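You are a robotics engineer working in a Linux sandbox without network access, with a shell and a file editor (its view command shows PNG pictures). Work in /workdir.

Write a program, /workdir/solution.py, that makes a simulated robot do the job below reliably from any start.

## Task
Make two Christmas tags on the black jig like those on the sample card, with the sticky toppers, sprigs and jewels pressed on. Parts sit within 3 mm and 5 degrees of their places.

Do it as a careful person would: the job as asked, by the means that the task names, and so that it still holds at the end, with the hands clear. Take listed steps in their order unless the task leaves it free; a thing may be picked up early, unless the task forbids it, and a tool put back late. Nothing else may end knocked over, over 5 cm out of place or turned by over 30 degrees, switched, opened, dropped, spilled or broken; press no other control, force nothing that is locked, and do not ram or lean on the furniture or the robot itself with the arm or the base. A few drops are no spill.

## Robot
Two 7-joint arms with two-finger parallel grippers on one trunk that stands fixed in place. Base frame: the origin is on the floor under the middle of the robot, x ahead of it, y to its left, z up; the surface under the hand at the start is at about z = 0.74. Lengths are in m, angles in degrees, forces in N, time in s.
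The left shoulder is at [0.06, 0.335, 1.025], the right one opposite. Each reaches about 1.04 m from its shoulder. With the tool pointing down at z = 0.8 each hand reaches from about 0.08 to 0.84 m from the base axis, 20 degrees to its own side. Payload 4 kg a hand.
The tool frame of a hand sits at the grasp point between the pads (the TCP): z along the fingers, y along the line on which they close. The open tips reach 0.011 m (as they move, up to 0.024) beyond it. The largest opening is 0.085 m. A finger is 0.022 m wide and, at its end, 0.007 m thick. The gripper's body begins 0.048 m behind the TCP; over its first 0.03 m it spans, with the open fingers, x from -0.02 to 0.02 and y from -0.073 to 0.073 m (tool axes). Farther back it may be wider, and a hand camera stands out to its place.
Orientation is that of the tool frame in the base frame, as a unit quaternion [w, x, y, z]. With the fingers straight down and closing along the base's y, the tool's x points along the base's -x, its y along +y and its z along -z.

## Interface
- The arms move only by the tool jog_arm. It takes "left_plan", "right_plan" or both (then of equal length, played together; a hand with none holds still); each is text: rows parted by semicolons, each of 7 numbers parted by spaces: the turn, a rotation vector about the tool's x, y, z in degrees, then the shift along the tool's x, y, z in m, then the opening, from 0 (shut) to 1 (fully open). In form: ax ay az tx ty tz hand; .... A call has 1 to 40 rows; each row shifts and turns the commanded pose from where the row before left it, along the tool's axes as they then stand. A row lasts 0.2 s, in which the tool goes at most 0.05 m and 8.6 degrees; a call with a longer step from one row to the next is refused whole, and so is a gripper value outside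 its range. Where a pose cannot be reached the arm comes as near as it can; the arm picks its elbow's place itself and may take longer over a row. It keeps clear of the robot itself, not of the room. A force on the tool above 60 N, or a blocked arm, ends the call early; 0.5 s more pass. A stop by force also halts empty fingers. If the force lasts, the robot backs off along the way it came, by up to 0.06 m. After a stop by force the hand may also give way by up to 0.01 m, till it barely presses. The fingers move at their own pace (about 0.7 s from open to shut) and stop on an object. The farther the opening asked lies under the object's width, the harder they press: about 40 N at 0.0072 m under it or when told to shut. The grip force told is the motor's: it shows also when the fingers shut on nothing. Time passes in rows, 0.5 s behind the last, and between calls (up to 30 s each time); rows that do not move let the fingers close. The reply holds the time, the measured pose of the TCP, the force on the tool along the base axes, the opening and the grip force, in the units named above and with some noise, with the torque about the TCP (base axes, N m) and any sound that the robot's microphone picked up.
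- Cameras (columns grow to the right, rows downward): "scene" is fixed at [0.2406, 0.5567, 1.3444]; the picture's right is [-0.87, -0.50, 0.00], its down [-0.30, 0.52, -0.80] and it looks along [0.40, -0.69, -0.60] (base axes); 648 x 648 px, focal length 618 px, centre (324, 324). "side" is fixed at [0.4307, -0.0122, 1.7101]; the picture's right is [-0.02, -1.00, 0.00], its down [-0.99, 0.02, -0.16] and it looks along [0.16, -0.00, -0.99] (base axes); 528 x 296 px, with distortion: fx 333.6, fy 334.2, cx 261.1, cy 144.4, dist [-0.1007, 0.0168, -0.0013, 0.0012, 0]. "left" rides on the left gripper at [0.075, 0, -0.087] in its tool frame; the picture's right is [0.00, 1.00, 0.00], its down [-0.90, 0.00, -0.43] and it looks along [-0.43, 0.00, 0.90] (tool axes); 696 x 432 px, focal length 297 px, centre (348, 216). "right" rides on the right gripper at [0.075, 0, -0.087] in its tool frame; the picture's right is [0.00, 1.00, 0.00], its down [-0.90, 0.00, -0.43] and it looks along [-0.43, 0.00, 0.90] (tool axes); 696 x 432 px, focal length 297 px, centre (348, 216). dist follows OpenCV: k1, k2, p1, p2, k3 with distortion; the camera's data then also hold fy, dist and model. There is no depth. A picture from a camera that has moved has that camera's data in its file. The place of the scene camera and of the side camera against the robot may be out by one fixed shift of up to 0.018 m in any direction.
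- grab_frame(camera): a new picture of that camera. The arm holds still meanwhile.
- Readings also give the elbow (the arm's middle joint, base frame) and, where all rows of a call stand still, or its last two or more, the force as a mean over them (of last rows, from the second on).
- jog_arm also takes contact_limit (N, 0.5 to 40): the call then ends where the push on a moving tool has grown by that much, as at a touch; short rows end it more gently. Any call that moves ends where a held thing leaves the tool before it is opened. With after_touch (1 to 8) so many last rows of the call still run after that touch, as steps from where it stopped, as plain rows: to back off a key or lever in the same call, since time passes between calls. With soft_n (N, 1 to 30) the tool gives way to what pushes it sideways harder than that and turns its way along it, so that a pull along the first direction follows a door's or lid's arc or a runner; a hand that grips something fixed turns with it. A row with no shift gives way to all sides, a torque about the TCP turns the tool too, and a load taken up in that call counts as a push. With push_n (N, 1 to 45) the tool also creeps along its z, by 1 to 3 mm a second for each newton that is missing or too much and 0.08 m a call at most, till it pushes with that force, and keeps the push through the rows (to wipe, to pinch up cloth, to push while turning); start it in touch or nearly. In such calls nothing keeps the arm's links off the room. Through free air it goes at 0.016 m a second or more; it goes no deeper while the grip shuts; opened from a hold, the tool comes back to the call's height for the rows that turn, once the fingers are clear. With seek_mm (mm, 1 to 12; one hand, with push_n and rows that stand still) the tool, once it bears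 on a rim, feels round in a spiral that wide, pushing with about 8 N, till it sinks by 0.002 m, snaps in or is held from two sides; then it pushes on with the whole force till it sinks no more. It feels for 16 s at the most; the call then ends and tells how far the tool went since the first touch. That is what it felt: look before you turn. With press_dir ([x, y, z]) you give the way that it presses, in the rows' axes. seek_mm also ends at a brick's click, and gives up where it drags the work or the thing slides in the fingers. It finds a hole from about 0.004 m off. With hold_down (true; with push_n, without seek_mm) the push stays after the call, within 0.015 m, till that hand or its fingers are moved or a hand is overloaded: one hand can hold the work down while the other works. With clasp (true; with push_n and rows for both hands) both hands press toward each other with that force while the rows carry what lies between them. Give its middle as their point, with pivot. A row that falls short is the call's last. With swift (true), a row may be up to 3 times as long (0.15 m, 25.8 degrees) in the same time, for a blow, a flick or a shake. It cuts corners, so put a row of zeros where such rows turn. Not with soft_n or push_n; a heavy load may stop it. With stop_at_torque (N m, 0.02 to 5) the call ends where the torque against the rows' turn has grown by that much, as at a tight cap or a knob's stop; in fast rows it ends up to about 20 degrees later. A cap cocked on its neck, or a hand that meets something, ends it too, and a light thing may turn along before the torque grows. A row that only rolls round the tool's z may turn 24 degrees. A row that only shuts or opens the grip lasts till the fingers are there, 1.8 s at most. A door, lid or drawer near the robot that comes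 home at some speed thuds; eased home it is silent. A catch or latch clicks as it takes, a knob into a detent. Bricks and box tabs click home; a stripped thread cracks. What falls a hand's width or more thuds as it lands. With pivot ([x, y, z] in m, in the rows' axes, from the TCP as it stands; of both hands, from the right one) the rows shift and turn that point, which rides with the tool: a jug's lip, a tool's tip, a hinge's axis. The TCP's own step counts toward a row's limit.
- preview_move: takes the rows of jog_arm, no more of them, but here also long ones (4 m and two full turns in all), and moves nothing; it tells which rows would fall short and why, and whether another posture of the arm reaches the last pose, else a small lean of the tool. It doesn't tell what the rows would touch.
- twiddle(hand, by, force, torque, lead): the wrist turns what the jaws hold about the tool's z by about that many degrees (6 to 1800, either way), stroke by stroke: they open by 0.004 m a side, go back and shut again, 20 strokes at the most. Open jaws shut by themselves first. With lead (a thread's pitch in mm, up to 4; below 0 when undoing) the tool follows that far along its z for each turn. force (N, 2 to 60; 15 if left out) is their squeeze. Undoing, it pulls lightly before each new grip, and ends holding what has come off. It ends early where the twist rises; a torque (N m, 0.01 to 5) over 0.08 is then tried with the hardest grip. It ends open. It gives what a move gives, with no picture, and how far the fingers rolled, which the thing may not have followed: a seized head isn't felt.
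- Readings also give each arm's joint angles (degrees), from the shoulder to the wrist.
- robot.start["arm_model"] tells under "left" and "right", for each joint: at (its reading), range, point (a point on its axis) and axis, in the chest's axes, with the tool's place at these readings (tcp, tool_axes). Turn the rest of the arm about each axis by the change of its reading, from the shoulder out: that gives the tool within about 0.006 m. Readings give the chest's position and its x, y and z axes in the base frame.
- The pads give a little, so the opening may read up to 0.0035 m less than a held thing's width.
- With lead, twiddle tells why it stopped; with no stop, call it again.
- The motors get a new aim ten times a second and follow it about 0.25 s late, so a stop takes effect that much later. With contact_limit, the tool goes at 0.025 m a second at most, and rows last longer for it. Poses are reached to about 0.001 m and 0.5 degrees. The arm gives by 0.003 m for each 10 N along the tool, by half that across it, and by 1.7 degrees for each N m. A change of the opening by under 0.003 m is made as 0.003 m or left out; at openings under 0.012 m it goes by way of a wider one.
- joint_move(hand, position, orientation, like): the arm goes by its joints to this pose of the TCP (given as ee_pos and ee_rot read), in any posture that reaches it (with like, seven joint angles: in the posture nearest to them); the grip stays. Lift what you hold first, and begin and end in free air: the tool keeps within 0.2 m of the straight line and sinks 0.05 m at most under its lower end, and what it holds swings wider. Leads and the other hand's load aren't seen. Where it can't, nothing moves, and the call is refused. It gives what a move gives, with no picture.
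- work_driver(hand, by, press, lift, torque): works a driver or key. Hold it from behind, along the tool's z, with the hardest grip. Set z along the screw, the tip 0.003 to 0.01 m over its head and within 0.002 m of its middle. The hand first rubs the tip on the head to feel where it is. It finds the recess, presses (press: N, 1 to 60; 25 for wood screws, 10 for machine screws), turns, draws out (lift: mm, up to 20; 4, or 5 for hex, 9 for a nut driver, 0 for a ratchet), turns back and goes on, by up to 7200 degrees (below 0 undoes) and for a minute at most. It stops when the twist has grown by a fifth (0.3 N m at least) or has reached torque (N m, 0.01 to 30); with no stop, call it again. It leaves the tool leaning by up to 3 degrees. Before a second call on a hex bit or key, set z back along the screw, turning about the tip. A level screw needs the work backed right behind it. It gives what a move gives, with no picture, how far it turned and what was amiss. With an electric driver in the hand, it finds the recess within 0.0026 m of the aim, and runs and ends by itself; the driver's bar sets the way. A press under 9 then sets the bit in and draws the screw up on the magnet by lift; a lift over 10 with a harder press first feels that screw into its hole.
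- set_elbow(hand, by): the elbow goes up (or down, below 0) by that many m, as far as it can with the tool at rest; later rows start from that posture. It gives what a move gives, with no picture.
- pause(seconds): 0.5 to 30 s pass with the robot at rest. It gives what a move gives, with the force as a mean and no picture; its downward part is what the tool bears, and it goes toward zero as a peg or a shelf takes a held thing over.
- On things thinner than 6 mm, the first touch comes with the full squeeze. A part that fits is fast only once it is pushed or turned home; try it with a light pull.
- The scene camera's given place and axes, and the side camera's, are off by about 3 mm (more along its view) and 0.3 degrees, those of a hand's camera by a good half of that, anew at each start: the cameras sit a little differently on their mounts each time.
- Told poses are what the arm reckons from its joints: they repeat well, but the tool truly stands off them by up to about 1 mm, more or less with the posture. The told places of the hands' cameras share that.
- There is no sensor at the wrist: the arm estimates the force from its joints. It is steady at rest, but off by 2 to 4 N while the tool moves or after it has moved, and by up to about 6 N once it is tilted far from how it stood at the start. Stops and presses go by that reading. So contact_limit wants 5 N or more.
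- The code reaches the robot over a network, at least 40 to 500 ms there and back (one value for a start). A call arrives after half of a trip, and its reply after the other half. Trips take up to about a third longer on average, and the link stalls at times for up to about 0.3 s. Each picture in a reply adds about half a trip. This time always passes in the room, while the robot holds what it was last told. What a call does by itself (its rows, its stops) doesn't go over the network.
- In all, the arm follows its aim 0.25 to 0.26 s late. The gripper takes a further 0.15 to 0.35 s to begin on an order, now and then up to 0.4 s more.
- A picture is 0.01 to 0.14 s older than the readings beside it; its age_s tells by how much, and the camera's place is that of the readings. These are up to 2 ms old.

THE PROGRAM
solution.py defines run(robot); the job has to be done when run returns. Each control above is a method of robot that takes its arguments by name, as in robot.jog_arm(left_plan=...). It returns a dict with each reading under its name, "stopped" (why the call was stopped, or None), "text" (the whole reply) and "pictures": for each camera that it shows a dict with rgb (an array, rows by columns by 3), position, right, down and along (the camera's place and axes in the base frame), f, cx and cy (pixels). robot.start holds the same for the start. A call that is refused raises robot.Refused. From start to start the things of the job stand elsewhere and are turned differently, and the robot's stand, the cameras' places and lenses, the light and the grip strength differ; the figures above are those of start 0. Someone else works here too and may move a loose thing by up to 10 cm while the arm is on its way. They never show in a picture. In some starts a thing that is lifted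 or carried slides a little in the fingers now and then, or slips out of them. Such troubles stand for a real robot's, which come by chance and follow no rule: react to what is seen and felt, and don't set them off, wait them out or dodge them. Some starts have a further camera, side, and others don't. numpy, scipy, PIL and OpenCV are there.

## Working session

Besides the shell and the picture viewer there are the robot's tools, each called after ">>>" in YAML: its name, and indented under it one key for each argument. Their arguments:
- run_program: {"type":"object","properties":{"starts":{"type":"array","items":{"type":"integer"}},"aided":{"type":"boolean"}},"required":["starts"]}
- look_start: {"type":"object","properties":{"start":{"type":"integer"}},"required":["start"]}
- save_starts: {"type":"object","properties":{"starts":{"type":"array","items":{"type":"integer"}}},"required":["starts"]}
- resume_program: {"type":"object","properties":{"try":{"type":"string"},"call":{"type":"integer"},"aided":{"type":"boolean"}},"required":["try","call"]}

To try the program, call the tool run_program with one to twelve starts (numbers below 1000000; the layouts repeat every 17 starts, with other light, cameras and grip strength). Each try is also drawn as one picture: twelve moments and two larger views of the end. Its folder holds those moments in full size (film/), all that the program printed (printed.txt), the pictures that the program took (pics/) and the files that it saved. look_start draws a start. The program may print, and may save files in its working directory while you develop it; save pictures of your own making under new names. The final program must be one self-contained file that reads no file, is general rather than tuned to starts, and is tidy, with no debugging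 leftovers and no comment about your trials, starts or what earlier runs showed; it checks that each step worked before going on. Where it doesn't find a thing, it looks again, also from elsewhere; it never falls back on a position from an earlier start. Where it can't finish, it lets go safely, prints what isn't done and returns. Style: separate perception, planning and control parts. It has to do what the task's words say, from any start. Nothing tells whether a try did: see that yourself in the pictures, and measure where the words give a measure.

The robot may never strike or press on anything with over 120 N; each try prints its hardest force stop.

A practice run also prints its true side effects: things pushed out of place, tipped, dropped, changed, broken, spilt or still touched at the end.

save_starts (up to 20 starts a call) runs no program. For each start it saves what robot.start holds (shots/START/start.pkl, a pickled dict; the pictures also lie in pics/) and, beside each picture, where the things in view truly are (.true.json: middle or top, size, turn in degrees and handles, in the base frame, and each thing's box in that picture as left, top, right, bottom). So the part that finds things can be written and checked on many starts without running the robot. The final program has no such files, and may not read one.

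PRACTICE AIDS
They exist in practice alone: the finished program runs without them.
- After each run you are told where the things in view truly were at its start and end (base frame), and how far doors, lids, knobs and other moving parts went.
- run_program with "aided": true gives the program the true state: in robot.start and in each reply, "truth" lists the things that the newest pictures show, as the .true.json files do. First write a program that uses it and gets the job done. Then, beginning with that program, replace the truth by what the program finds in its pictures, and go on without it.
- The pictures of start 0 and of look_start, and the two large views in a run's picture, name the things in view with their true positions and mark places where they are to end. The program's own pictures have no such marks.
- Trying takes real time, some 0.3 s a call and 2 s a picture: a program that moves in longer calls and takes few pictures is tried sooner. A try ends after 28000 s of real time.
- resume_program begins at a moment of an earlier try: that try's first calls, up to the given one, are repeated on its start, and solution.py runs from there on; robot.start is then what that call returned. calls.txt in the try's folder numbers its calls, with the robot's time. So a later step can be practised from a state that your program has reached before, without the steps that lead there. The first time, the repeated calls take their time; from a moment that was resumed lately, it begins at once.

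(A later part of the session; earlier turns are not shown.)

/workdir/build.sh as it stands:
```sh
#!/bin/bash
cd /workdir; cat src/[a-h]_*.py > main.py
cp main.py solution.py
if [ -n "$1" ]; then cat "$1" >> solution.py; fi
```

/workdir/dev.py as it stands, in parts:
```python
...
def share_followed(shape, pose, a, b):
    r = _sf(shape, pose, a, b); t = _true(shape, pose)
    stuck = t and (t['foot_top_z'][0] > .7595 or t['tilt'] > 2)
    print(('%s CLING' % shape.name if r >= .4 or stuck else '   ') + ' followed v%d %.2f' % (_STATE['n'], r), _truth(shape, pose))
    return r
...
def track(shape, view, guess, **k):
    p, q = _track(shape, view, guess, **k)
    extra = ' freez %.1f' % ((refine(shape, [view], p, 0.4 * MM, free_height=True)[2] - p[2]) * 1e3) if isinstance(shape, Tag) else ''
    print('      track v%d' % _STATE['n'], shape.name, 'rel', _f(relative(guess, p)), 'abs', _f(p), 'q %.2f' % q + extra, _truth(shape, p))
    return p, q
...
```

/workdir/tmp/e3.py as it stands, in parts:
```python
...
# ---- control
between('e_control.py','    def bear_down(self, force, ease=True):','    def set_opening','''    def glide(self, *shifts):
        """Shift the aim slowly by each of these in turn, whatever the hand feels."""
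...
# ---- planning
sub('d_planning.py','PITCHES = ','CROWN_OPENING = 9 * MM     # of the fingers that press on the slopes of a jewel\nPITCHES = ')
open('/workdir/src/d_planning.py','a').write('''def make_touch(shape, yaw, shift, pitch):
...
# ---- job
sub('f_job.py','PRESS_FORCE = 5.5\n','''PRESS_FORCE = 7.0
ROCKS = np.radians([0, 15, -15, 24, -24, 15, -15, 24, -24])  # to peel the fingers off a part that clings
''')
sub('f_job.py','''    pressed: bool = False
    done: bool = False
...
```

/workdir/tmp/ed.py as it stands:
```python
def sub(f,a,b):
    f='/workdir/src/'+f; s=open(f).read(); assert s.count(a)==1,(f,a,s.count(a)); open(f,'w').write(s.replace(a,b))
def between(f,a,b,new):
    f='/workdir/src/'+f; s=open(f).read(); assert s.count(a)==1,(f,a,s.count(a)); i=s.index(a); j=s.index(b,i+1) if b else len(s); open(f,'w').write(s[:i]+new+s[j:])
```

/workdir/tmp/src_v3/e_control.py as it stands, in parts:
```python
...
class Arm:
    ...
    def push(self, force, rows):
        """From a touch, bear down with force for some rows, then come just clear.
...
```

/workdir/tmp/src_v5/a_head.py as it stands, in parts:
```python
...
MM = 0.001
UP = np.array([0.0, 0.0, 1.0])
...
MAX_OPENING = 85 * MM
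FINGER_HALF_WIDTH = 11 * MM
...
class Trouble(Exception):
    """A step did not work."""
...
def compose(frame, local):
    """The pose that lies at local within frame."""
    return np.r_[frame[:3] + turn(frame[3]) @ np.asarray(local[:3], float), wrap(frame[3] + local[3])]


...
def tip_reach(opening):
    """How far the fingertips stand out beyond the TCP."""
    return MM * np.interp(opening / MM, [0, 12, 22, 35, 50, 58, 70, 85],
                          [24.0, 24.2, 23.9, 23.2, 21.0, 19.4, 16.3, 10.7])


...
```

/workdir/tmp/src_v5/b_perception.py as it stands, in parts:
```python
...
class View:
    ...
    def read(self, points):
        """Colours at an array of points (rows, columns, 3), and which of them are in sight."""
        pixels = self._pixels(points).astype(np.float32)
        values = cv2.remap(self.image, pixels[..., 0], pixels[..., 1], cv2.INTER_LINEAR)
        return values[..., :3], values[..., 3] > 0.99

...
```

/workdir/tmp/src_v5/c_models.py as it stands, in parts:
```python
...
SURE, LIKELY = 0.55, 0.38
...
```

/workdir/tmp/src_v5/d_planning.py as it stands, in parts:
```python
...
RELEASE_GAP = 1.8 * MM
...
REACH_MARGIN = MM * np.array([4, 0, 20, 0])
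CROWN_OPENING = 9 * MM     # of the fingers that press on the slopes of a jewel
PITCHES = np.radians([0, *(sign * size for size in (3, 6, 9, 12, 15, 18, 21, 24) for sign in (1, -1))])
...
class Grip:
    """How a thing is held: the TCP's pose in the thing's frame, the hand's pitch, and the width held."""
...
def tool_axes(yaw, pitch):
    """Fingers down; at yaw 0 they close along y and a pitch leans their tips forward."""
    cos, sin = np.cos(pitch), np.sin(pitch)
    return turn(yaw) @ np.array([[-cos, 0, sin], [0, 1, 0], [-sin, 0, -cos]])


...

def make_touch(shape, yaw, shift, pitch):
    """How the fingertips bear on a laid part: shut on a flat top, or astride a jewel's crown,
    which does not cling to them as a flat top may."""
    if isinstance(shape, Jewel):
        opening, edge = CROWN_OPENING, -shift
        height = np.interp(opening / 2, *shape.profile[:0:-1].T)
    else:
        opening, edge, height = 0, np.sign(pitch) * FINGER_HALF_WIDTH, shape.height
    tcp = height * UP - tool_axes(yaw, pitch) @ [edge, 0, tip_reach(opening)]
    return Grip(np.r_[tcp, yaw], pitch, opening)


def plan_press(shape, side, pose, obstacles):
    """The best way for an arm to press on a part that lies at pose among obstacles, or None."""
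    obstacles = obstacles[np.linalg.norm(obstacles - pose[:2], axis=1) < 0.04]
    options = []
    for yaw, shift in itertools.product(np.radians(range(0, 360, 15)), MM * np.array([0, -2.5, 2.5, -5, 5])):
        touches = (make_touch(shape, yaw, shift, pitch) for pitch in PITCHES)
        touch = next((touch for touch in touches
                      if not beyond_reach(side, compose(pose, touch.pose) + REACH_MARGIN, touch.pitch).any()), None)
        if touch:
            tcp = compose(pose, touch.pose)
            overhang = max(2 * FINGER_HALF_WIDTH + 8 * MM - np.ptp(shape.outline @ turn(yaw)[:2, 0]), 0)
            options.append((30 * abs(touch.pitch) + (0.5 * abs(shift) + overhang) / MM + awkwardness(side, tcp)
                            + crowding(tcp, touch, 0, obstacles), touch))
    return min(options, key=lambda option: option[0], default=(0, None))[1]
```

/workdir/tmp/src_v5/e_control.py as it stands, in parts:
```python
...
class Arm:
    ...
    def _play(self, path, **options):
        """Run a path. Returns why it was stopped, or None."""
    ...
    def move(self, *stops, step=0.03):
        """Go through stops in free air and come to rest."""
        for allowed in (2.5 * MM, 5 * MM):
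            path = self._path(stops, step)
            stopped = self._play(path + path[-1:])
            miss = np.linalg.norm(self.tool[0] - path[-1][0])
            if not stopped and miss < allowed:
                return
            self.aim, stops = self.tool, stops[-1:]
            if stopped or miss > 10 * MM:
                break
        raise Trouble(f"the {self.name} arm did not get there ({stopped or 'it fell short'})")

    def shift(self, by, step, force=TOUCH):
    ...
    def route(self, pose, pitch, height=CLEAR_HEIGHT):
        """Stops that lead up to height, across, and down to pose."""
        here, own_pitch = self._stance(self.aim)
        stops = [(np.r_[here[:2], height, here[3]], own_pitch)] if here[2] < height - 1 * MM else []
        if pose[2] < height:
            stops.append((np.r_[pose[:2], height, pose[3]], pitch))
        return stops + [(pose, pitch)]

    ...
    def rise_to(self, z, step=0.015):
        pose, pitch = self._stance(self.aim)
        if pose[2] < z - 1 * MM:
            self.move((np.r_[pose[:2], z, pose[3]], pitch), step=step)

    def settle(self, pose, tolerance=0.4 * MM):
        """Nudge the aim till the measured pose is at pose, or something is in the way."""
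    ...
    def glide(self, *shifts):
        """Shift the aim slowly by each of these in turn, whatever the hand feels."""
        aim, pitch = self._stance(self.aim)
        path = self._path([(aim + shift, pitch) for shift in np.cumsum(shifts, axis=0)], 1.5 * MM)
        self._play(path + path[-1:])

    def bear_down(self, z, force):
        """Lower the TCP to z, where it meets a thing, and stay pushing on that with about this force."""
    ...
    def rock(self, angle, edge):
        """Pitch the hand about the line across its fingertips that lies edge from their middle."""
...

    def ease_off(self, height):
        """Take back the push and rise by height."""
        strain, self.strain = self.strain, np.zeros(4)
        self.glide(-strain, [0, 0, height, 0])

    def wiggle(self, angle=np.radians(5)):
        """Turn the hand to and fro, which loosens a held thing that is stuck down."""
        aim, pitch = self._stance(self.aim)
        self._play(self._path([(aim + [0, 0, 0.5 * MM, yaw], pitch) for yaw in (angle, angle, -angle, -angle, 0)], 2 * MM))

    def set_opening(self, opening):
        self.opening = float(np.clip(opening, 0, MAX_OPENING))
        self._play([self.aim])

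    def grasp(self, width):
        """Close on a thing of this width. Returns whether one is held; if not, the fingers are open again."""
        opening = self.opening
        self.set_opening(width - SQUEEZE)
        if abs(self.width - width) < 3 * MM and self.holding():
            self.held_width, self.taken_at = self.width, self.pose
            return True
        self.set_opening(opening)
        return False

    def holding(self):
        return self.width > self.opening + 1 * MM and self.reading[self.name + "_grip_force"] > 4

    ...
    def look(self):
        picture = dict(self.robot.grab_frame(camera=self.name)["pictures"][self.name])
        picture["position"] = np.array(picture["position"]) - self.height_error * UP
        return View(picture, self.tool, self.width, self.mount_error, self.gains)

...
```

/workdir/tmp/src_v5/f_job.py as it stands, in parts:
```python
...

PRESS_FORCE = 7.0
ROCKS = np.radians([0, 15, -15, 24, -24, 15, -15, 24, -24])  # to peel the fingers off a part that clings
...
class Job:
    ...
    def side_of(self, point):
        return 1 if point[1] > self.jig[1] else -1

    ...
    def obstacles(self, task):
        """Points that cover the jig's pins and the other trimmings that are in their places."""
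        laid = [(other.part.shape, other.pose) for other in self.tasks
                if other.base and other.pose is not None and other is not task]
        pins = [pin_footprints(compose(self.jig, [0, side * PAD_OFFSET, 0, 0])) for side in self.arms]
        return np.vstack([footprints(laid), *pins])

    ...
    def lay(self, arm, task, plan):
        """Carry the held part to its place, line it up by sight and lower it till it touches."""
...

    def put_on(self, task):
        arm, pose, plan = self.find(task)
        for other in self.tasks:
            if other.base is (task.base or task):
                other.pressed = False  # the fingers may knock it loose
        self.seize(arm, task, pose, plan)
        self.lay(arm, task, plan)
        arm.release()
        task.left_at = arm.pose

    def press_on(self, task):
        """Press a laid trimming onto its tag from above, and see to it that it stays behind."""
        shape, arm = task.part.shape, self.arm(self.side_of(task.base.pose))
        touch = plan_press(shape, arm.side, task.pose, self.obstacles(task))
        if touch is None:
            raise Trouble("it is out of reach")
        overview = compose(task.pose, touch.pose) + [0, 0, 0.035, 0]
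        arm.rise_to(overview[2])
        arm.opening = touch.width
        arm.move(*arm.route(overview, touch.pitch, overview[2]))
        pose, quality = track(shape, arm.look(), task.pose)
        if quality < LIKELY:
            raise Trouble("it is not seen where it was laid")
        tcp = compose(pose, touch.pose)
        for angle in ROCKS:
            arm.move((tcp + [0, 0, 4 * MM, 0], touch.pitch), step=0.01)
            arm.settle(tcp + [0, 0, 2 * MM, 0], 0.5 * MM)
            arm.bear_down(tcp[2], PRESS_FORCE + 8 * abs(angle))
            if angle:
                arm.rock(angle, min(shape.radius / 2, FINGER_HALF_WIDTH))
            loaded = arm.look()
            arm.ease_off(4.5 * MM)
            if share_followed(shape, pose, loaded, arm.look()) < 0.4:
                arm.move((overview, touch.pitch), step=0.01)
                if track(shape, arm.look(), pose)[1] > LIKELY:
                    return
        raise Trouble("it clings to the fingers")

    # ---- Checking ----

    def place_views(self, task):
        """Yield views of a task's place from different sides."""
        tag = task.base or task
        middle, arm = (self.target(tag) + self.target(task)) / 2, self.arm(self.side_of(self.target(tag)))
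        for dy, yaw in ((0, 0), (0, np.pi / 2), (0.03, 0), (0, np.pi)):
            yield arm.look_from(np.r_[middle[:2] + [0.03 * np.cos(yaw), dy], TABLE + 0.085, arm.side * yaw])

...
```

```bash
cd /workdir && cat > tmp/e1.py <<'EOF'
exec(open('/workdir/tmp/ed.py').read())
sub('d_planning.py', 'CROWN_OPENING = 9 * MM     # of the fingers that press on the slopes of a jewel',
    'CROWN_OPENING = 10.1 * MM  # of the fingers that press on the steep slopes of a jewel')
between('d_planning.py', 'def make_touch(', 'def plan_press(', '''def make_touch(shape, yaw, shift, pitch):
    """How the fingertips bear on a laid part: shut on a flat top, or astride a jewel's crown,
    which clings to them less."""
    if isinstance(shape, Jewel):
        opening, edge = CROWN_OPENING, -shift
        height = np.interp(opening / 2, *shape.profile[:0:-1].T)
    else:
        opening, edge, height = 0, np.sign(pitch) * FINGER_HALF_WIDTH, shape.height
    tcp = height * UP - tool_axes(yaw, pitch) @ [edge, 0, tip_reach(opening)]
    return Grip(np.r_[tcp, yaw], pitch, opening)


''')
sub('e_control.py', '''            self.aim, stops = self.tool, stops[-1:]
            if stopped or miss > 10 * MM:
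                break
''', '''            self.aim, stops = self.tool, stops[-1:]
            only_let_go = stopped and "left the tool" in stopped and self.held_width is None
            if (stopped or miss > 10 * MM) and not only_let_go:
                break
''')
between('e_control.py', '    def ease_off(', '    def wiggle(', '''    def ease_off(self, height, dab=0.0):
        """Take back the push and rise by height. In between, dab once more with this share of the push."""
        strain, self.strain = self.strain, np.zeros(4)
        hop, rest = np.r_[1.5 * MM * UP, 0], np.zeros(4)
        again = [hop, -hop, dab * strain, rest, rest, -dab * strain] if dab else []
        self.glide(-strain, *again, np.r_[height * UP, 0])

''')
between('e_control.py', '    def set_opening(', '    def grasp(', '''    def set_opening(self, opening):
        """Move the fingers, and wait till they are there or have closed on something."""
        self.opening = float(np.clip(opening, 0, MAX_OPENING))
        for _ in range(3):
            self._play([self.aim])
            if abs(self.width - self.opening) < 1.5 * MM or self.holding():
                return

''')
between('f_job.py', 'PRESS_FORCE = ', 'TRIES = ', '''PRESS_FORCE = 5.5
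DAB = 0.65  # a press can shear the glue off again, so a dab with this share of its force follows it
ROCKS = np.radians([15, -15, 24, -24, 15, -15, 24, -24])  # to peel the fingers off a part that clings
''')
between('f_job.py', '    def press_on(', '    # ---- Checking ----', '''    def stays_behind(self, arm, shape, pose, dab=0.0):
        """Lift the fingers off a part that they bear on. Returns whether it is still where it lay."""
        loaded = arm.look()
        arm.ease_off(4.5 * MM, dab)
        if share_followed(shape, pose, loaded, arm.look()) > 0.4:
            return False
        arm.rise_to(arm.pose[2] + 0.03)
        return track(shape, arm.look(), pose)[1] > LIKELY

    def peel_off(self, arm, shape, pose, touch):
        """Free the fingers from a part that they have lifted: put it back, then rock them on its top."""
        tcp = compose(pose, touch.pose)
        top = tcp + [0, 0, shape.height - touch.clearance, 0]
        if arm.width > touch.width + 1 * MM:
            arm.move((tcp, touch.pitch), step=4 * MM)
            arm.set_opening(arm.width + 2 * RELEASE_GAP)
        for angle in ROCKS:
            arm.move((top + [0, 0, 1.5 * MM, 0], touch.pitch), step=4 * MM)
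            arm.set_opening(0)
            arm.bear_down(top[2], 7 + 8 * abs(angle))
            arm.rock(angle, min(shape.radius / 2, FINGER_HALF_WIDTH))
            if self.stays_behind(arm, shape, pose):
                return
        arm.wiggle()

    def press_on(self, task):
        """Press a laid trimming onto its tag from above, and see to it that it stays behind."""
        shape, arm = task.part.shape, self.arm(self.side_of(task.base.pose))
        touch = plan_press(shape, arm.side, task.pose, self.obstacles(task))
        if touch is None:
            raise Trouble("it is out of reach")
        overview = compose(task.pose, touch.pose) + [0, 0, 0.035, 0]
        arm.rise_to(overview[2])
        arm.set_opening(0)  # a narrow opening comes out truest from shut
        arm.opening = touch.width
        arm.move(*arm.route(overview, touch.pitch, overview[2]))
        pose, quality = track(shape, arm.look(), task.pose)
        if quality < LIKELY:
            raise Trouble("it is not seen where it was laid")
        tcp = compose(pose, touch.pose)
        arm.move((tcp + [0, 0, 4.5 * MM, 0], touch.pitch), step=0.01)
        arm.settle(tcp + [0, 0, 2.5 * MM, 0], 0.5 * MM)
        arm.bear_down(tcp[2], PRESS_FORCE)
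        if not self.stays_behind(arm, shape, pose, DAB):
            self.unsettle(task.base)
            self.peel_off(arm, shape, pose, touch)
            raise Trouble("it clung to the fingers")

''')
sub('f_job.py', '''        for other in self.tasks:
            if other.base is (task.base or task):
                other.pressed = False  # the fingers may knock it loose
''', '''        self.unsettle(task.base or task)
''')
sub('f_job.py', '''    def put_on(self, task):
''', '''    def unsettle(self, tag):
        """Note that the trimmings on this tag may be knocked loose and want pressing again."""
        for task in self.tasks:
            if task.base is tag:
                task.pressed = False

    def put_on(self, task):
''')
EOF
./py tmp/e1.py && ./build.sh dev.py && ./py -c "import main" && grep -n "def clearance" -A4 src/d_planning.py
```

```text
56:    def clearance(self):
57-        """The height of the fingertips' lowest corner over the thing's underside."""
58-        return self.pose[2] - tip_drop(self.width, self.pitch)
59-
60-    @property
```

```bash
cd /workdir && ./build.sh dev.py
```

```text
(no output)
```

>>> run_program:
  starts: [17,18,19,20,21,22,23,26]
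  aided: true

```text
start 17: the program ran to its end; ended at 1239 s after 706 calls; force stops 0; side effects: joy stone b on the floor; picture: runs/054_start17/film.png
truly, at the start (base frame, m): thick rainbow tag middle [0.722, 0.191, 0.763], turned -91.0 degrees; white joy topper middle [0.571, 0.161, 0.765], turned -91.0 degrees; fir sprig middle [0.755, 0.119, 0.765], turned -91.0 degrees; berry sprig middle [0.7, 0.119, 0.765], turned -91.0 degrees; silver jewel middle [0.645, 0.12, 0.765], turned -91.0 degrees; thick burgundy tag middle [0.695, -0.261, 0.763], turned -98.0 degrees; gold joy topper middle [0.552, -0.208, 0.765], turned -98.0 degrees; gold jewel middle [0.74, -0.194, 0.765], turned -98.0 degrees; gold jewel middle [0.686, -0.186, 0.765], turned -98.0 degrees; gold jewel middle [0.631, -0.179, 0.765], turned -98.0 degrees; red album page middle [0.559, 0.33, 0.757], turned -90.0 degrees; letter s block middle [0.545, -0.34, 0.752], turned -85.0 degrees; gold album cover middle [0.645, 0.33, 0.757], turned -90.0 degrees; page rest middle [0.645, 0.33, 0.748], turned -90.0 degrees; rainbow trimmings board middle [0.656, 0.16, 0.751], turned -91.0 degrees; letter r block middle [0.545, -0.405, 0.752], turned -88.0 degrees
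truly, at the end (base frame, m): thick rainbow tag middle [0.399, 0.15, 0.741], turned -90.0 degrees; white joy topper middle [0.396, 0.15, 0.745], turned -90.0 degrees; fir sprig middle [0.43, 0.152, 0.745], turned -82.0 degrees; berry sprig middle [0.358, 0.158, 0.744], turned -90.0 degrees; silver jewel middle [0.368, 0.131, 0.745], turned 19.0 degrees; thick burgundy tag middle [0.399, -0.15, 0.741], turned -90.0 degrees; gold joy topper middle [0.395, -0.15, 0.745], turned -90.0 degrees; letter r block middle [0.545, -0.405, 0.752], turned -88.0 degrees; letter s block middle [0.545, -0.34, 0.752], turned -85.0 degrees; red album page middle [0.559, 0.33, 0.757], turned -90.0 degrees; letter x block middle [0.625, -0.34, 0.752], turned -93.0 degrees; gold album cover middle [0.645, 0.33, 0.757], turned -90.0 degrees; page rest middle [0.645, 0.33, 0.748], turned -90.0 degrees; album back middle [0.605, 0.51, 0.751], turned -90.0 degrees; type holder middle [0.605, -0.53, 0.748], turned -90.0 degrees; burgundy trimmings board middle [0.635, -0.221, 0.751], turned -98.0 degrees
gold jewel on the burgundy tag: it slipped from the fingers
fir sprig CLING followed v92 1.00 TRUE 605 21 z762 yaw 7 tilt 3
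fir sprig on the rainbow tag: it clung to the fingers
gold jewel CLING followed v120 0.75 TRUE 545 -87 z761 yaw 222 tilt 179
gold jewel CLING followed v122 -0.25 TRUE 537 -89 z756 yaw 206 tilt 140
gold jewel CLING followed v125 -0.25 TRUE 535 -63 z758 yaw -1 tilt 4
gold jewel CLING followed v128 -0.25 TRUE 536 -63 z758 yaw -1 tilt 4
gold jewel CLING followed v131 -0.25 TRUE 536 -63 z758 yaw -1 tilt 4
gold jewel CLING followed v134 -0.25 TRUE 536 -63 z758 yaw -1 tilt 4
gold jewel on the burgundy tag: it clung to the fingers
gold jewel on the burgundy tag: it was not found within reach
gold jewel on the burgundy tag: it was not found within reach
Not done: gold jewel on the burgundy tag
END t 1162.3 cpu 275 call 675
FINAL thick burgundy tag z [0.756, 0.758] gold j 0.3/1, gold j 1.1, gold j 0.4
BONDS tilt 80 gold t ok, gold j ok, gold j ok
FINAL thick rainbow tag z [0.756, 0.758] white  1.2/-1, fir sp 1.2/-1, berry 0.7/-1, silver 1.0
BONDS tilt 80 berry  ok, fir sp ok, white  ok, silver ok

start 18: the program ran to its end; ended at 803 s after 478 calls; force stops 0; side effects: none; picture: runs/054_start18/film.png
truly, at the start (base frame, m): thick rainbow tag middle [0.689, 0.243, 0.763], turned -90.0 degrees; white joy topper middle [0.539, 0.209, 0.765], turned -90.0 degrees; fir sprig middle [0.724, 0.171, 0.765], turned -90.0 degrees; berry sprig middle [0.669, 0.17, 0.765], turned -90.0 degrees; silver jewel middle [0.614, 0.169, 0.765], turned -90.0 degrees; thick burgundy tag middle [0.719, -0.195, 0.763], turned -81.0 degrees; gold joy topper middle [0.566, -0.187, 0.765], turned -81.0 degrees; gold jewel middle [0.741, -0.118, 0.765], turned -81.0 degrees; gold jewel middle [0.687, -0.127, 0.765], turned -81.0 degrees; gold jewel middle [0.633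, -0.136, 0.765], turned -81.0 degrees; burgundy trimmings board middle [0.649, -0.174, 0.751], turned -81.0 degrees; letter s block middle [0.595, -0.29, 0.752], turned -85.0 degrees; letter x block middle [0.675, -0.29, 0.752], turned -93.0 degrees; letter r block middle [0.595, -0.355, 0.752], turned -88.0 degrees; red wedge middle [0.675, -0.355, 0.75], turned -90.0 degrees; letter e block middle [0.755, -0.29, 0.752], turned -95.0 degrees
truly, at the end (base frame, m): thick rainbow tag middle [0.4, 0.149, 0.741], turned -90.0 degrees; white joy topper middle [0.395, 0.149, 0.745], turned -90.0 degrees; fir sprig middle [0.431, 0.152, 0.744], turned -83.0 degrees; berry sprig middle [0.359, 0.158, 0.745], turned -90.0 degrees; silver jewel middle [0.368, 0.131, 0.745], turned 18.0 degrees; thick burgundy tag middle [0.4, -0.151, 0.741], turned -90.0 degrees; gold joy topper middle [0.396, -0.152, 0.744], turned -89.0 degrees; gold jewel middle [0.359, -0.145, 0.745], turned -88.0 degrees; gold jewel middle [0.431, -0.136, 0.745], turned -90.0 degrees; gold jewel middle [0.371, -0.169, 0.745], turned -89.0 degrees; letter r block middle [0.595, -0.355, 0.752], turned -88.0 degrees; red album page middle [0.609, 0.38, 0.757], turned -90.0 degrees; letter s block middle [0.595, -0.29, 0.752], turned -85.0 degrees; red wedge middle [0.675, -0.355, 0.75], turned -90.0 degrees; type holder middle [0.655, -0.48, 0.748], turned -90.0 degrees; gold album cover middle [0.695, 0.38, 0.757], turned -90.0 degrees
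fir sprig on the rainbow tag: it is not in its place
Both tags are made.
END t 722.4 cpu 120 call 446
FINAL thick burgundy tag z [0.756, 0.758] gold j 1.2/1, gold j 1.3, gold j 2.1, gold j 1.0
BONDS tilt 80 gold t ok, gold j ok, gold j ok, gold j ok
FINAL thick rainbow tag z [0.756, 0.758] white  0.2/0, fir sp 0.4/-1, berry 1.1/0, silver 1.0
BONDS tilt 80 berry  ok, fir sp ok, white  ok, silver ok

start 19: the program ran to its end; ended at 922 s after 502 calls; force stops 0; side effects: none; picture: runs/054_start19/film.png
truly, at the start (base frame, m): thick rainbow tag middle [0.664, 0.131, 0.763], turned -98.0 degrees; white joy topper middle [0.51, 0.121, 0.765], turned -98.0 degrees; fir sprig middle [0.688, 0.055, 0.765], turned -98.0 degrees; berry sprig middle [0.633, 0.062, 0.765], turned -98.0 degrees; silver jewel middle [0.579, 0.07, 0.765], turned -98.0 degrees; thick burgundy tag middle [0.717, -0.294, 0.763], turned -89.0 degrees; gold joy topper middle [0.567, -0.263, 0.765], turned -89.0 degrees; gold jewel middle [0.751, -0.221, 0.765], turned -89.0 degrees; gold jewel middle [0.696, -0.221, 0.765], turned -89.0 degrees; gold jewel middle [0.641, -0.222, 0.765], turned -89.0 degrees; letter s block middle [0.545, -0.39, 0.752], turned -85.0 degrees; burgundy trimmings board middle [0.652, -0.262, 0.751], turned -89.0 degrees; red album page middle [0.559, 0.28, 0.757], turned -90.0 degrees; rainbow trimmings board middle [0.595, 0.108, 0.751], turned -98.0 degrees; letter x block middle [0.625, -0.39, 0.752], turned -93.0 degrees; letter r block middle [0.545, -0.455, 0.752], turned -88.0 degrees
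truly, at the end (base frame, m): thick rainbow tag middle [0.4, 0.15, 0.741], turned -90.0 degrees; white joy topper middle [0.395, 0.15, 0.744], turned -90.0 degrees; fir sprig middle [0.43, 0.153, 0.745], turned -82.0 degrees; berry sprig middle [0.36, 0.158, 0.744], turned -91.0 degrees; silver jewel middle [0.368, 0.131, 0.745], turned 19.0 degrees; thick burgundy tag middle [0.401, -0.15, 0.741], turned -90.0 degrees; gold joy topper middle [0.397, -0.149, 0.744], turned -90.0 degrees; gold jewel middle [0.372, -0.167, 0.745], turned -90.0 degrees; gold jewel middle [0.36, -0.143, 0.745], turned -89.0 degrees; gold jewel middle [0.432, -0.135, 0.745], turned -87.0 degrees; letter s block middle [0.545, -0.39, 0.752], turned -85.0 degrees; letter r block middle [0.545, -0.455, 0.752], turned -88.0 degrees; red album page middle [0.559, 0.28, 0.757], turned -90.0 degrees; letter x block middle [0.625, -0.39, 0.752], turned -93.0 degrees; album back middle [0.605, 0.46, 0.751], turned -90.0 degrees; red wedge middle [0.625, -0.455, 0.75], turned -90.0 degrees
fir sprig on the rainbow tag: it is not in its place
fir sprig CLING followed v48 1.00 TRUE 605 -29 z760 yaw 8 tilt 2
fir sprig on the rainbow tag: it clung to the fingers
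Both tags are made.
END t 832.1 cpu 121 call 466
FINAL thick burgundy tag z [0.756, 0.758] gold j 1.4/1, gold j 1.0, gold j 0.9, gold j 1.2
BONDS tilt 80 gold t ok, gold j ok, gold j ok, gold j ok
FINAL thick rainbow tag z [0.756, 0.758] white  0.2/0, fir sp 0.7/-0, berry 0.9/-1, silver 1.6
BONDS tilt 80 berry  ok, fir sp ok, white  ok, silver ok

start 20: the program ran to its end; ended at 935 s after 526 calls; force stops 0; side effects: none; picture: runs/054_start20/film.png
truly, at the start (base frame, m): thick rainbow tag middle [0.726, 0.254, 0.763], turned -86.0 degrees; white joy topper middle [0.579, 0.211, 0.765], turned -86.0 degrees; fir sprig middle [0.766, 0.184, 0.765], turned -86.0 degrees; berry sprig middle [0.711, 0.18, 0.765], turned -86.0 degrees; silver jewel middle [0.656, 0.176, 0.765], turned -86.0 degrees; thick burgundy tag middle [0.793, -0.191, 0.763], turned -85.0 degrees; gold joy topper middle [0.641, -0.172, 0.765], turned -85.0 degrees; gold jewel middle [0.822, -0.116, 0.765], turned -85.0 degrees; gold jewel middle [0.767, -0.121, 0.765], turned -85.0 degrees; gold jewel middle [0.712, -0.126, 0.765], turned -85.0 degrees; red album page middle [0.609, 0.38, 0.757], turned -90.0 degrees; gold album cover middle [0.695, 0.38, 0.757], turned -90.0 degrees; letter s block middle [0.595, -0.29, 0.752], turned -85.0 degrees; rainbow trimmings board middle [0.664, 0.217, 0.751], turned -86.0 degrees; page rest middle [0.695, 0.38, 0.748], turned -90.0 degrees; letter r block middle [0.595, -0.355, 0.752], turned -88.0 degrees
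truly, at the end (base frame, m): thick rainbow tag middle [0.401, 0.151, 0.741], turned -89.0 degrees; white joy topper middle [0.397, 0.151, 0.744], turned -89.0 degrees; fir sprig middle [0.432, 0.154, 0.745], turned -81.0 degrees; berry sprig middle [0.36, 0.158, 0.745], turned -89.0 degrees; silver jewel middle [0.37, 0.131, 0.745], turned 55.0 degrees; thick burgundy tag middle [0.4, -0.149, 0.741], turned -90.0 degrees; gold joy topper middle [0.397, -0.149, 0.744], turned -90.0 degrees; gold jewel middle [0.36, -0.141, 0.745], turned 164.0 degrees; gold jewel middle [0.432, -0.135, 0.745], turned -89.0 degrees; gold jewel middle [0.372, -0.166, 0.745], turned -90.0 degrees; letter r block middle [0.595, -0.355, 0.752], turned -88.0 degrees; red album page middle [0.609, 0.38, 0.757], turned -90.0 degrees; letter s block middle [0.595, -0.29, 0.752], turned -85.0 degrees; red wedge middle [0.675, -0.355, 0.75], turned -90.0 degrees; type holder middle [0.655, -0.48, 0.748], turned -90.0 degrees; gold album cover middle [0.695, 0.38, 0.757], turned -90.0 degrees
gold jewel CLING followed v105 0.88 TRUE 584 -10 z766 yaw 252 tilt 0
gold jewel on the burgundy tag: it clung to the fingers
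Both tags are made.
END t 849.2 cpu 124 call 492
FINAL thick burgundy tag z [0.756, 0.758] gold j 1.2/1, gold j 1.9, gold j 1.1, gold j 1.0
BONDS tilt 80 gold t ok, gold j ok, gold j ok, gold j ok
FINAL thick rainbow tag z [0.756, 0.758] white  1.2/1, fir sp 0.4/-0, berry 0.9/0, silver 1.0
BONDS tilt 80 berry  ok, fir sp ok, white  ok, silver ok

start 21: the program ran to its end; ended at 781 s after 475 calls; force stops 0; side effects: none; picture: runs/054_start21/film.png
truly, at the start (base frame, m): thick rainbow tag middle [0.675, 0.081, 0.763], turned -93.0 degrees; white joy topper middle [0.523, 0.055, 0.765], turned -93.0 degrees; fir sprig middle [0.706, 0.008, 0.765], turned -93.0 degrees; berry sprig middle [0.652, 0.01, 0.765], turned -93.0 degrees; silver jewel middle [0.597, 0.012, 0.765], turned -93.0 degrees; thick burgundy tag middle [0.615, -0.358, 0.763], turned -101.0 degrees; gold joy topper middle [0.475, -0.296, 0.765], turned -101.0 degrees; gold jewel middle [0.664, -0.293, 0.765], turned -101.0 degrees; gold jewel middle [0.61, -0.282, 0.765], turned -101.0 degrees; gold jewel middle [0.556, -0.271, 0.765], turned -101.0 degrees; burgundy trimmings board middle [0.558, -0.313, 0.751], turned -101.0 degrees; letter s block middle [0.545, -0.44, 0.752], turned -85.0 degrees; red album page middle [0.559, 0.23, 0.757], turned -90.0 degrees; rainbow trimmings board middle [0.608, 0.051, 0.751], turned -93.0 degrees; letter x block middle [0.625, -0.44, 0.752], turned -93.0 degrees; letter r block middle [0.545, -0.505, 0.752], turned -88.0 degrees
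truly, at the end (base frame, m): thick rainbow tag middle [0.4, 0.15, 0.741], turned -90.0 degrees; white joy topper middle [0.396, 0.15, 0.745], turned -90.0 degrees; fir sprig middle [0.431, 0.153, 0.744], turned -82.0 degrees; berry sprig middle [0.359, 0.158, 0.744], turned -90.0 degrees; silver jewel middle [0.368, 0.132, 0.745], turned -125.0 degrees; thick burgundy tag middle [0.394, -0.152, 0.741], turned -90.0 degrees; gold joy topper middle [0.391, -0.151, 0.744], turned -89.0 degrees; gold jewel middle [0.353, -0.147, 0.745], turned -89.0 degrees; gold jewel middle [0.425, -0.137, 0.745], turned -90.0 degrees; gold jewel middle [0.366, -0.169, 0.745], turned -89.0 degrees; letter s block middle [0.545, -0.44, 0.752], turned -85.0 degrees; burgundy trimmings board middle [0.558, -0.312, 0.751], turned -101.0 degrees; letter r block middle [0.545, -0.505, 0.752], turned -88.0 degrees; red album page middle [0.559, 0.23, 0.757], turned -90.0 degrees; album back middle [0.605, 0.41, 0.751], turned -90.0 degrees; letter x block middle [0.625, -0.44, 0.752], turned -93.0 degrees
Both tags are made.
END t 700.3 cpu 117 call 441
FINAL thick burgundy tag z [0.756, 0.758] gold j 1.2/1, gold j 1.1, gold j 0.2, gold j 1.3
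BONDS tilt 81 gold t ok, gold j ok, gold j ok, gold j ok
FINAL thick rainbow tag z [0.756, 0.758] white  0.2/0, fir sp 0.4/-0, berry 0.9/0, silver 1.6
BONDS tilt 80 berry  ok, fir sp ok, white  ok, silver ok

start 22: the program ran to its end; ended at 739 s after 457 calls; force stops 0; side effects: none; picture: runs/054_start22/film.png
truly, at the start (base frame, m): thick rainbow tag middle [0.59, 0.241, 0.763], turned -84.0 degrees; white joy topper middle [0.444, 0.192, 0.765], turned -84.0 degrees; fir sprig middle [0.632, 0.173, 0.765], turned -84.0 degrees; berry sprig middle [0.577, 0.166, 0.765], turned -84.0 degrees; silver jewel middle [0.523, 0.16, 0.765], turned -84.0 degrees; thick burgundy tag middle [0.613, -0.202, 0.763], turned -85.0 degrees; gold joy topper middle [0.461, -0.182, 0.765], turned -85.0 degrees; gold jewel middle [0.641, -0.126, 0.765], turned -85.0 degrees; gold jewel middle [0.586, -0.131, 0.765], turned -85.0 degrees; gold jewel middle [0.532, -0.136, 0.765], turned -85.0 degrees; burgundy trimmings board middle [0.545, -0.175, 0.751], turned -85.0 degrees; letter s block middle [0.495, -0.29, 0.752], turned -85.0 degrees; rainbow trimmings board middle [0.529, 0.201, 0.751], turned -84.0 degrees; red album page middle [0.509, 0.38, 0.757], turned -90.0 degrees; letter x block middle [0.575, -0.29, 0.752], turned -93.0 degrees; letter r block middle [0.495, -0.355, 0.752], turned -88.0 degrees
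truly, at the end (base frame, m): thick rainbow tag middle [0.4, 0.15, 0.754], turned -89.0 degrees; white joy topper middle [0.396, 0.149, 0.757], turned -90.0 degrees; fir sprig middle [0.43, 0.153, 0.765], turned -82.0 degrees; berry sprig middle [0.36, 0.158, 0.748], turned -90.0 degrees; silver jewel middle [0.37, 0.131, 0.751], turned 56.0 degrees; thick burgundy tag middle [0.4, -0.15, 0.752], turned -89.0 degrees; gold joy topper middle [0.396, -0.15, 0.755], turned -89.0 degrees; gold jewel middle [0.371, -0.167, 0.75], turned -88.0 degrees; gold jewel middle [0.43, -0.136, 0.763], turned -88.0 degrees; gold jewel middle [0.359, -0.146, 0.748], turned -89.0 degrees; red album page middle [0.509, 0.38, 0.757], turned -90.0 degrees; letter r block middle [0.495, -0.355, 0.752], turned -88.0 degrees; letter s block middle [0.495, -0.29, 0.752], turned -85.0 degrees; red wedge middle [0.575, -0.355, 0.75], turned -90.0 degrees; gold album cover middle [0.595, 0.38, 0.757], turned -90.0 degrees; type holder middle [0.555, -0.48, 0.748], turned -90.0 degrees
Both tags are made.
END t 663.9 cpu 117 call 424
FINAL thick burgundy tag z [0.756, 0.758] gold j 1.4/1, gold j 1.2, gold j 1.2, gold j 1.1
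BONDS tilt 80 gold t ok, gold j ok, gold j ok, gold j ok
FINAL thick rainbow tag z [0.756, 0.758] white  1.0/0, fir sp 1.3/-0, berry 0.7/0, silver 0.8
BONDS tilt 80 berry  ok, fir sp ok, white  ok, silver ok

start 23: the program ran to its end; ended at 824 s after 471 calls; force stops 0; side effects: none; picture: runs/054_start23/film.png
truly, at the start (base frame, m): thick rainbow tag middle [0.741, 0.202, 0.763], turned -93.0 degrees; white joy topper middle [0.59, 0.176, 0.765], turned -93.0 degrees; fir sprig middle [0.773, 0.129, 0.765], turned -93.0 degrees; berry sprig middle [0.718, 0.131, 0.765], turned -93.0 degrees; silver jewel middle [0.663, 0.133, 0.765], turned -93.0 degrees; thick burgundy tag middle [0.739, -0.259, 0.763], turned -88.0 degrees; gold joy topper middle [0.588, -0.233, 0.765], turned -88.0 degrees; gold jewel middle [0.771, -0.185, 0.765], turned -88.0 degrees; gold jewel middle [0.716, -0.187, 0.765], turned -88.0 degrees; gold jewel middle [0.661, -0.19, 0.765], turned -88.0 degrees; red album page middle [0.559, 0.33, 0.757], turned -90.0 degrees; letter s block middle [0.545, -0.34, 0.752], turned -85.0 degrees; gold album cover middle [0.645, 0.33, 0.757], turned -90.0 degrees; page rest middle [0.645, 0.33, 0.748], turned -90.0 degrees; burgundy trimmings board middle [0.673, -0.229, 0.751], turned -88.0 degrees; letter x block middle [0.625, -0.34, 0.752], turned -93.0 degrees
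truly, at the end (base frame, m): thick rainbow tag middle [0.402, 0.152, 0.741], turned -90.0 degrees; white joy topper middle [0.398, 0.152, 0.745], turned -90.0 degrees; fir sprig middle [0.434, 0.153, 0.744], turned -83.0 degrees; berry sprig middle [0.361, 0.161, 0.745], turned -90.0 degrees; silver jewel middle [0.37, 0.134, 0.745], turned 18.0 degrees; thick burgundy tag middle [0.401, -0.151, 0.741], turned -90.0 degrees; gold joy topper middle [0.398, -0.151, 0.744], turned -90.0 degrees; gold jewel middle [0.359, -0.145, 0.745], turned -107.0 degrees; gold jewel middle [0.432, -0.137, 0.745], turned -89.0 degrees; gold jewel middle [0.372, -0.168, 0.745], turned -90.0 degrees; letter r block middle [0.545, -0.405, 0.752], turned -88.0 degrees; letter s block middle [0.545, -0.34, 0.752], turned -85.0 degrees; red wedge middle [0.625, -0.405, 0.75], turned -90.0 degrees; letter x block middle [0.625, -0.34, 0.752], turned -93.0 degrees; gold album cover middle [0.645, 0.33, 0.757], turned -90.0 degrees; page rest middle [0.645, 0.33, 0.748], turned -90.0 degrees
Both tags are made.
END t 743.6 cpu 119 call 441
FINAL thick burgundy tag z [0.756, 0.758] gold j 1.4/1, gold j 1.1, gold j 0.2, gold j 0.2
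BONDS tilt 80 gold t ok, gold j ok, gold j ok, gold j ok
FINAL thick rainbow tag z [0.756, 0.758] white  1.2/0, fir sp 1.8/-0, berry 1.1/0, silver 1.0
BONDS tilt 80 berry  ok, fir sp ok, white  ok, silver ok

start 26: the program ran to its end; ended at 932 s after 532 calls; force stops 0; side effects: none; picture: runs/054_start26/film.png
truly, at the start (base frame, m): thick rainbow tag middle [0.596, 0.196, 0.763], turned -86.0 degrees; white joy topper middle [0.449, 0.152, 0.765], turned -86.0 degrees; fir sprig middle [0.636, 0.127, 0.765], turned -86.0 degrees; berry sprig middle [0.582, 0.122, 0.765], turned -86.0 degrees; silver jewel middle [0.527, 0.118, 0.765], turned -86.0 degrees; thick burgundy tag middle [0.638, -0.247, 0.763], turned -82.0 degrees; gold joy topper middle [0.485, -0.234, 0.765], turned -82.0 degrees; gold jewel middle [0.663, -0.17, 0.765], turned -82.0 degrees; gold jewel middle [0.609, -0.177, 0.765], turned -82.0 degrees; gold jewel middle [0.554, -0.185, 0.765], turned -82.0 degrees; rainbow trimmings board middle [0.534, 0.158, 0.751], turned -86.0 degrees; red album page middle [0.559, 0.33, 0.757], turned -90.0 degrees; gold album cover middle [0.645, 0.33, 0.757], turned -90.0 degrees; burgundy trimmings board middle [0.569, -0.223, 0.751], turned -82.0 degrees; letter s block middle [0.545, -0.34, 0.752], turned -85.0 degrees; page rest middle [0.645, 0.33, 0.748], turned -90.0 degrees
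truly, at the end (base frame, m): thick rainbow tag middle [0.402, 0.151, 0.755], turned -90.0 degrees; white joy topper middle [0.398, 0.15, 0.757], turned -89.0 degrees; fir sprig middle [0.431, 0.153, 0.766], turned -82.0 degrees; berry sprig middle [0.362, 0.159, 0.748], turned -90.0 degrees; silver jewel middle [0.371, 0.132, 0.751], turned 55.0 degrees; thick burgundy tag middle [0.399, -0.15, 0.748], turned -91.0 degrees; gold joy topper middle [0.396, -0.148, 0.752], turned -91.0 degrees; gold jewel middle [0.359, -0.142, 0.751], turned -90.0 degrees; gold jewel middle [0.37, -0.165, 0.757], turned -90.0 degrees; gold jewel middle [0.431, -0.134, 0.749], turned -90.0 degrees; letter r block middle [0.545, -0.405, 0.752], turned -88.0 degrees; letter s block middle [0.545, -0.34, 0.752], turned -85.0 degrees; red album page middle [0.559, 0.33, 0.757], turned -90.0 degrees; red wedge middle [0.625, -0.405, 0.75], turned -90.0 degrees; letter x block middle [0.625, -0.34, 0.752], turned -93.0 degrees; burgundy trimmings board middle [0.569, -0.225, 0.751], turned -82.0 degrees
fir sprig CLING followed v85 1.00 TRUE 605 22 z762 yaw 8 tilt 3
fir sprig on the rainbow tag: it clung to the fingers
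Both tags are made.
END t 850.5 cpu 120 call 499
FINAL thick burgundy tag z [0.756, 0.758] gold j 1.2/1, gold j 1.1, gold j 0.8, gold j 1.2
BONDS tilt 80 gold t ok, gold j ok, gold j ok, gold j ok
FINAL thick rainbow tag z [0.756, 0.758] white  1.6/0, fir sp 0.4/-0, berry 1.1/0, silver 1.0
BONDS tilt 80 berry  ok, fir sp ok, white  ok, silver ok
```

```bash
cd /workdir && grep -n "^==\|slipped\|CLING" runs/054_start17/dev.txt | cut -c1-150 | head -50; n=$(grep -n "slipped" runs/054_start17/dev.txt | head -1 | cut -d: -f1); sed -n "$((n-8)),$((n+28))p" runs/054_start17/dev.txt | cut -c1-210
```

```text
15:== burgundy tag LAY 0 (574.6 -68.3 756.0 -0.0) t 77.1 cpu 16 call 39
24:== rainbow tag LAY 0 (574.7 17.7 756.0 -0.0) t 122.9 cpu 25 call 62
33:== gold topper on the burgundy tag LAY 0 (571.0 -67.8 758.0 -1.2) t 164.8 cpu 33 call 87
45:== berry sprig on the rainbow tag LAY 0 (534.0 25.3 758.0 0.4) t 211.6 cpu 42 call 121
57:== fir sprig on the rainbow tag LAY 0 (605.4 20.7 758.0 8.4) t 256.1 cpu 52 call 150
69:== white topper on the rainbow tag LAY 0 (570.5 17.4 758.0 0.3) t 301.0 cpu 62 call 182
81:== gold jewel on the burgundy tag LAY 0 (607.4 -54.0 758.0 -0.5) t 343.9 cpu 72 call 213
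93:== gold jewel on the burgundy tag LAY 0 (534.6 -63.0 758.0 -0.3) t 382.4 cpu 81 call 236
105:== gold jewel on the burgundy tag LAY 0 (546.5 -86.2 758.0 -0.2) t 419.8 cpu 92 call 258
111:gold jewel on the burgundy tag: it slipped from the fingers
112:== gold jewel on the burgundy tag LAY 1 (546.5 -86.2 758.0 -0.2) t 447.5 cpu 101 call 272
134:== silver jewel on the rainbow tag LAY 0 (544.7 -1.0 758.0 0.6) t 507.3 cpu 113 call 310
146:== silver jewel on the rainbow tag PRESS 0 (543.9 -1.1 758.0 0.5) t 558.4 cpu 122 call 343
153:== white topper on the rainbow tag PRESS 0 (570.7 17.9 758.0 -0.4) t 583.3 cpu 123 call 358
160:== fir sprig on the rainbow tag PRESS 0 (605.6 21.4 758.0 7.6) t 604.3 cpu 124 call 376
163:fir sprig CLING followed v92 1.00 TRUE 605 21 z762 yaw 7 tilt 3
168:== silver jewel on the rainbow tag PRESS 0 (544.0 0.3 758.0 -0.2) t 632.6 cpu 125 call 398
175:== white topper on the rainbow tag PRESS 0 (570.3 18.1 758.0 -0.4) t 652.2 cpu 125 call 413
182:== fir sprig on the rainbow tag PRESS 1 (605.7 21.2 758.0 7.7) t 668.3 cpu 127 call 427
191:== berry sprig on the rainbow tag PRESS 0 (533.9 26.6 758.0 -0.2) t 690.6 cpu 128 call 443
198:== gold jewel on the burgundy tag PRESS 1 (546.5 -86.3 758.0 -0.5) t 713.1 cpu 129 call 458
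203:gold jewel CLING followed v120 0.75 TRUE 545 -87 z761 yaw 222 tilt 179
205:gold jewel CLING followed v122 -0.25 TRUE 537 -89 z756 yaw 206 tilt 140
208:gold jewel CLING followed v125 -0.25 TRUE 535 -63 z758 yaw -1 tilt 4
211:gold jewel CLING followed v128 -0.25 TRUE 536 -63 z758 yaw -1 tilt 4
214:gold jewel CLING followed v131 -0.25 TRUE 536 -63 z758 yaw -1 tilt 4
217:gold jewel CLING followed v134 -0.25 TRUE 536 -63 z758 yaw -1 tilt 4
229:== gold jewel on the burgundy tag PRESS 2 (546.3 -86.2 758.0 -0.4) t 852.0 cpu 131 call 556
242:== gold jewel on the burgundy tag LAY 5 (546.9 -85.6 758.0 0.3) t 968.6 cpu 198 call 589
256:== gold jewel on the burgundy tag PRESS 0 (534.8 -62.4 758.0 0.4) t 1098.6 cpu 273 call 627
263:== gold jewel on the burgundy tag PRESS 0 (605.7 -53.9 758.0 0.6) t 1122.5 cpu 274 call 644
270:== gold topper on the burgundy tag PRESS 0 (570.6 -68.2 758.0 -0.7) t 1140.6 cpu 274 call 660
      track v60 burgundy tag rel (0.8 -0.7 0.0 -0.2) abs (575.5 -68.9 756.0 -0.2) q 0.95 freez -0.2 TRUE 575 -69 z756 yaw 0 tilt 0
      track v60 gold jewel rel (0.4 -0.2 0.0 0.0) abs (535.1 -63.1 758.0 -0.2) q 0.80 TRUE 535 -63 z758 yaw 0 tilt 0
== gold jewel on the burgundy tag LAY 0 (546.5 -86.2 758.0 -0.2) t 419.8 cpu 92 call 258
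      tri (686.8 -186.7 760.5 -9.3) q ['0.91', '0.62']
   approach v63 (686.3 -187.4 762.0 -9.3) -> (686.1 -188.0 762.0 -9.3) grip (-1.9 -0.6 25.3 18.0) pitch 0 spin 0 off 0.0 gap 3.5 TRUE 686 -187 z762 yaw -8 tilt 0
   grasp True call 269 want 11.9 got 11.5 force 16.4 at (684.2 -188.2 787.4 8.7)
   seized clear 1.2 pitch 0
      STOP call 270 t=445.3 [0.5867, -0.1177, 0.8023] stopped in row 8 (right hand): the held thing left the tool; the commanded pose is now the measured 
gold jewel on the burgundy tag: it slipped from the fingers
== gold jewel on the burgundy tag LAY 1 (546.5 -86.2 758.0 -0.2) t 447.5 cpu 101 call 272
      track v64 burgundy tag rel (0.8 -0.7 0.0 -0.5) abs (575.4 -68.9 756.0 -0.5) q 0.94 freez 0.0 TRUE 575 -69 z756 yaw 0 tilt 0
      track v64 gold jewel rel (2.1 -5.6 0.0 0.0) abs (548.4 -91.7 758.0 -0.5) q 0.00 TRUE 535 -63 z758 yaw 0 tilt 0
      track v65 burgundy tag rel (0.7 -0.0 0.0 0.2) abs (575.3 -68.3 756.0 0.2) q 0.95 freez -0.2 TRUE 575 -69 z756 yaw 0 tilt 0
      track v65 gold jewel rel (2.0 -3.8 0.0 0.0) abs (548.6 -89.6 758.0 0.2) q 0.00 TRUE 535 -63 z758 yaw 0 tilt 0
      track v66 burgundy tag rel (0.8 -0.7 0.0 -0.0) abs (575.4 -68.9 756.0 -0.1) q 0.97 freez 0.0 TRUE 575 -69 z756 yaw 0 tilt 0
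      track v66 gold jewel rel (1.9 -4.4 0.0 0.0) abs (548.4 -90.7 758.0 -0.1) q 0.00 TRUE 535 -63 z758 yaw 0 tilt 0
      track v67 burgundy tag rel (0.6 -0.6 0.0 -0.0) abs (575.2 -68.9 756.0 -0.1) q 0.96 freez -0.5 TRUE 575 -69 z756 yaw 0 tilt 0
      track v67 gold jewel rel (3.0 -4.4 0.0 0.0) abs (549.3 -90.6 758.0 -0.1) q 0.00 TRUE 535 -63 z758 yaw 0 tilt 0
   inspect False call 280
      tri (615.0 -159.8 755.0 -9.3) q ['0.69', '0.70']
   approach v70 (623.0 -163.4 740.0 -9.3) -> (615.0 -159.8 755.0 -9.3) grip (-0.0 0.0 25.3 27.0) pitch 0 spin 0 off 0.0 gap 3.5 TRUE 614 -160 z754 yaw 213 tilt 180
      touch (to 774.3) (615.0 -159.4 779.8 17.9) [-0.7, -1.0, 2.1]
   grasp True call 294 want 12.0 got 11.5 force 16.9 at (615.1 -159.7 781.7 17.9)
   seized clear 1.7 pitch 0
      track v71 burgundy tag rel (0.6 -1.1 0.0 -0.4) abs (575.2 -69.4 756.0 -0.4) q 0.99 freez 0.6 TRUE 575 -69 z756 yaw 0 tilt 0
      held v71 slide (-0.6 -0.4 0.0 0.0) abs (546.0 -86.8 768.9 -0.5) q 0.25 TRUE 545 -87 z767 yaw 222 tilt 180
      touch (to 777.9) (546.1 -86.2 785.5 26.6) [-0.8, -0.5, 1.6]
      track v72 burgundy tag rel (0.7 -1.0 0.0 -0.5) abs (575.3 -69.3 756.0 -0.5) q 0.99 freez 0.4 TRUE 575 -69 z756 yaw 0 tilt 0
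      held v72 slide (-0.3 0.1 0.0 0.0) abs (545.7 -86.4 759.6 -0.6) q 0.26 TRUE 545 -87 z758 yaw 222 tilt 180
      track v73 burgundy tag rel (0.8 -0.8 0.0 -0.4) abs (575.5 -69.1 756.0 -0.5) q 0.91 freez 0.0 TRUE 575 -69 z756 yaw 0 tilt 0
      track v73 gold jewel rel (-0.6 -0.7 0.0 0.0) abs (545.9 -87.0 758.0 -0.5) q 1.00 TRUE 545 -87 z758 yaw 222 tilt 180
== silver jewel on the rainbow tag LAY 0 (544.7 -1.0 758.0 0.6) t 507.3 cpu 113 call 310
      tri (645.7 119.2 761.6 -1.3) q ['1.00', '1.00']
   approach v76 (645.1 119.4 762.0 -1.3) -> (645.6 119.3 762.0 -1.3) grip (0.0 0.0 25.3 126.0) pitch 0 spin 252 off 0.7 gap 3.5 TRUE 645 119 z762 yaw -1 tilt 0
   grasp True call 326 want 11.9 got 11.5 force 16.2 at (645.8 119.1 788.0 16.3)
   seized clear 1.8 pitch 0
      track v77 rainbow tag rel (-0.4 -0.2 0.0 1.2) abs (574.2 17.5 756.0 1.2) q 0.98 freez 0.6 TRUE 574 18 z756 yaw 1 tilt 0
```

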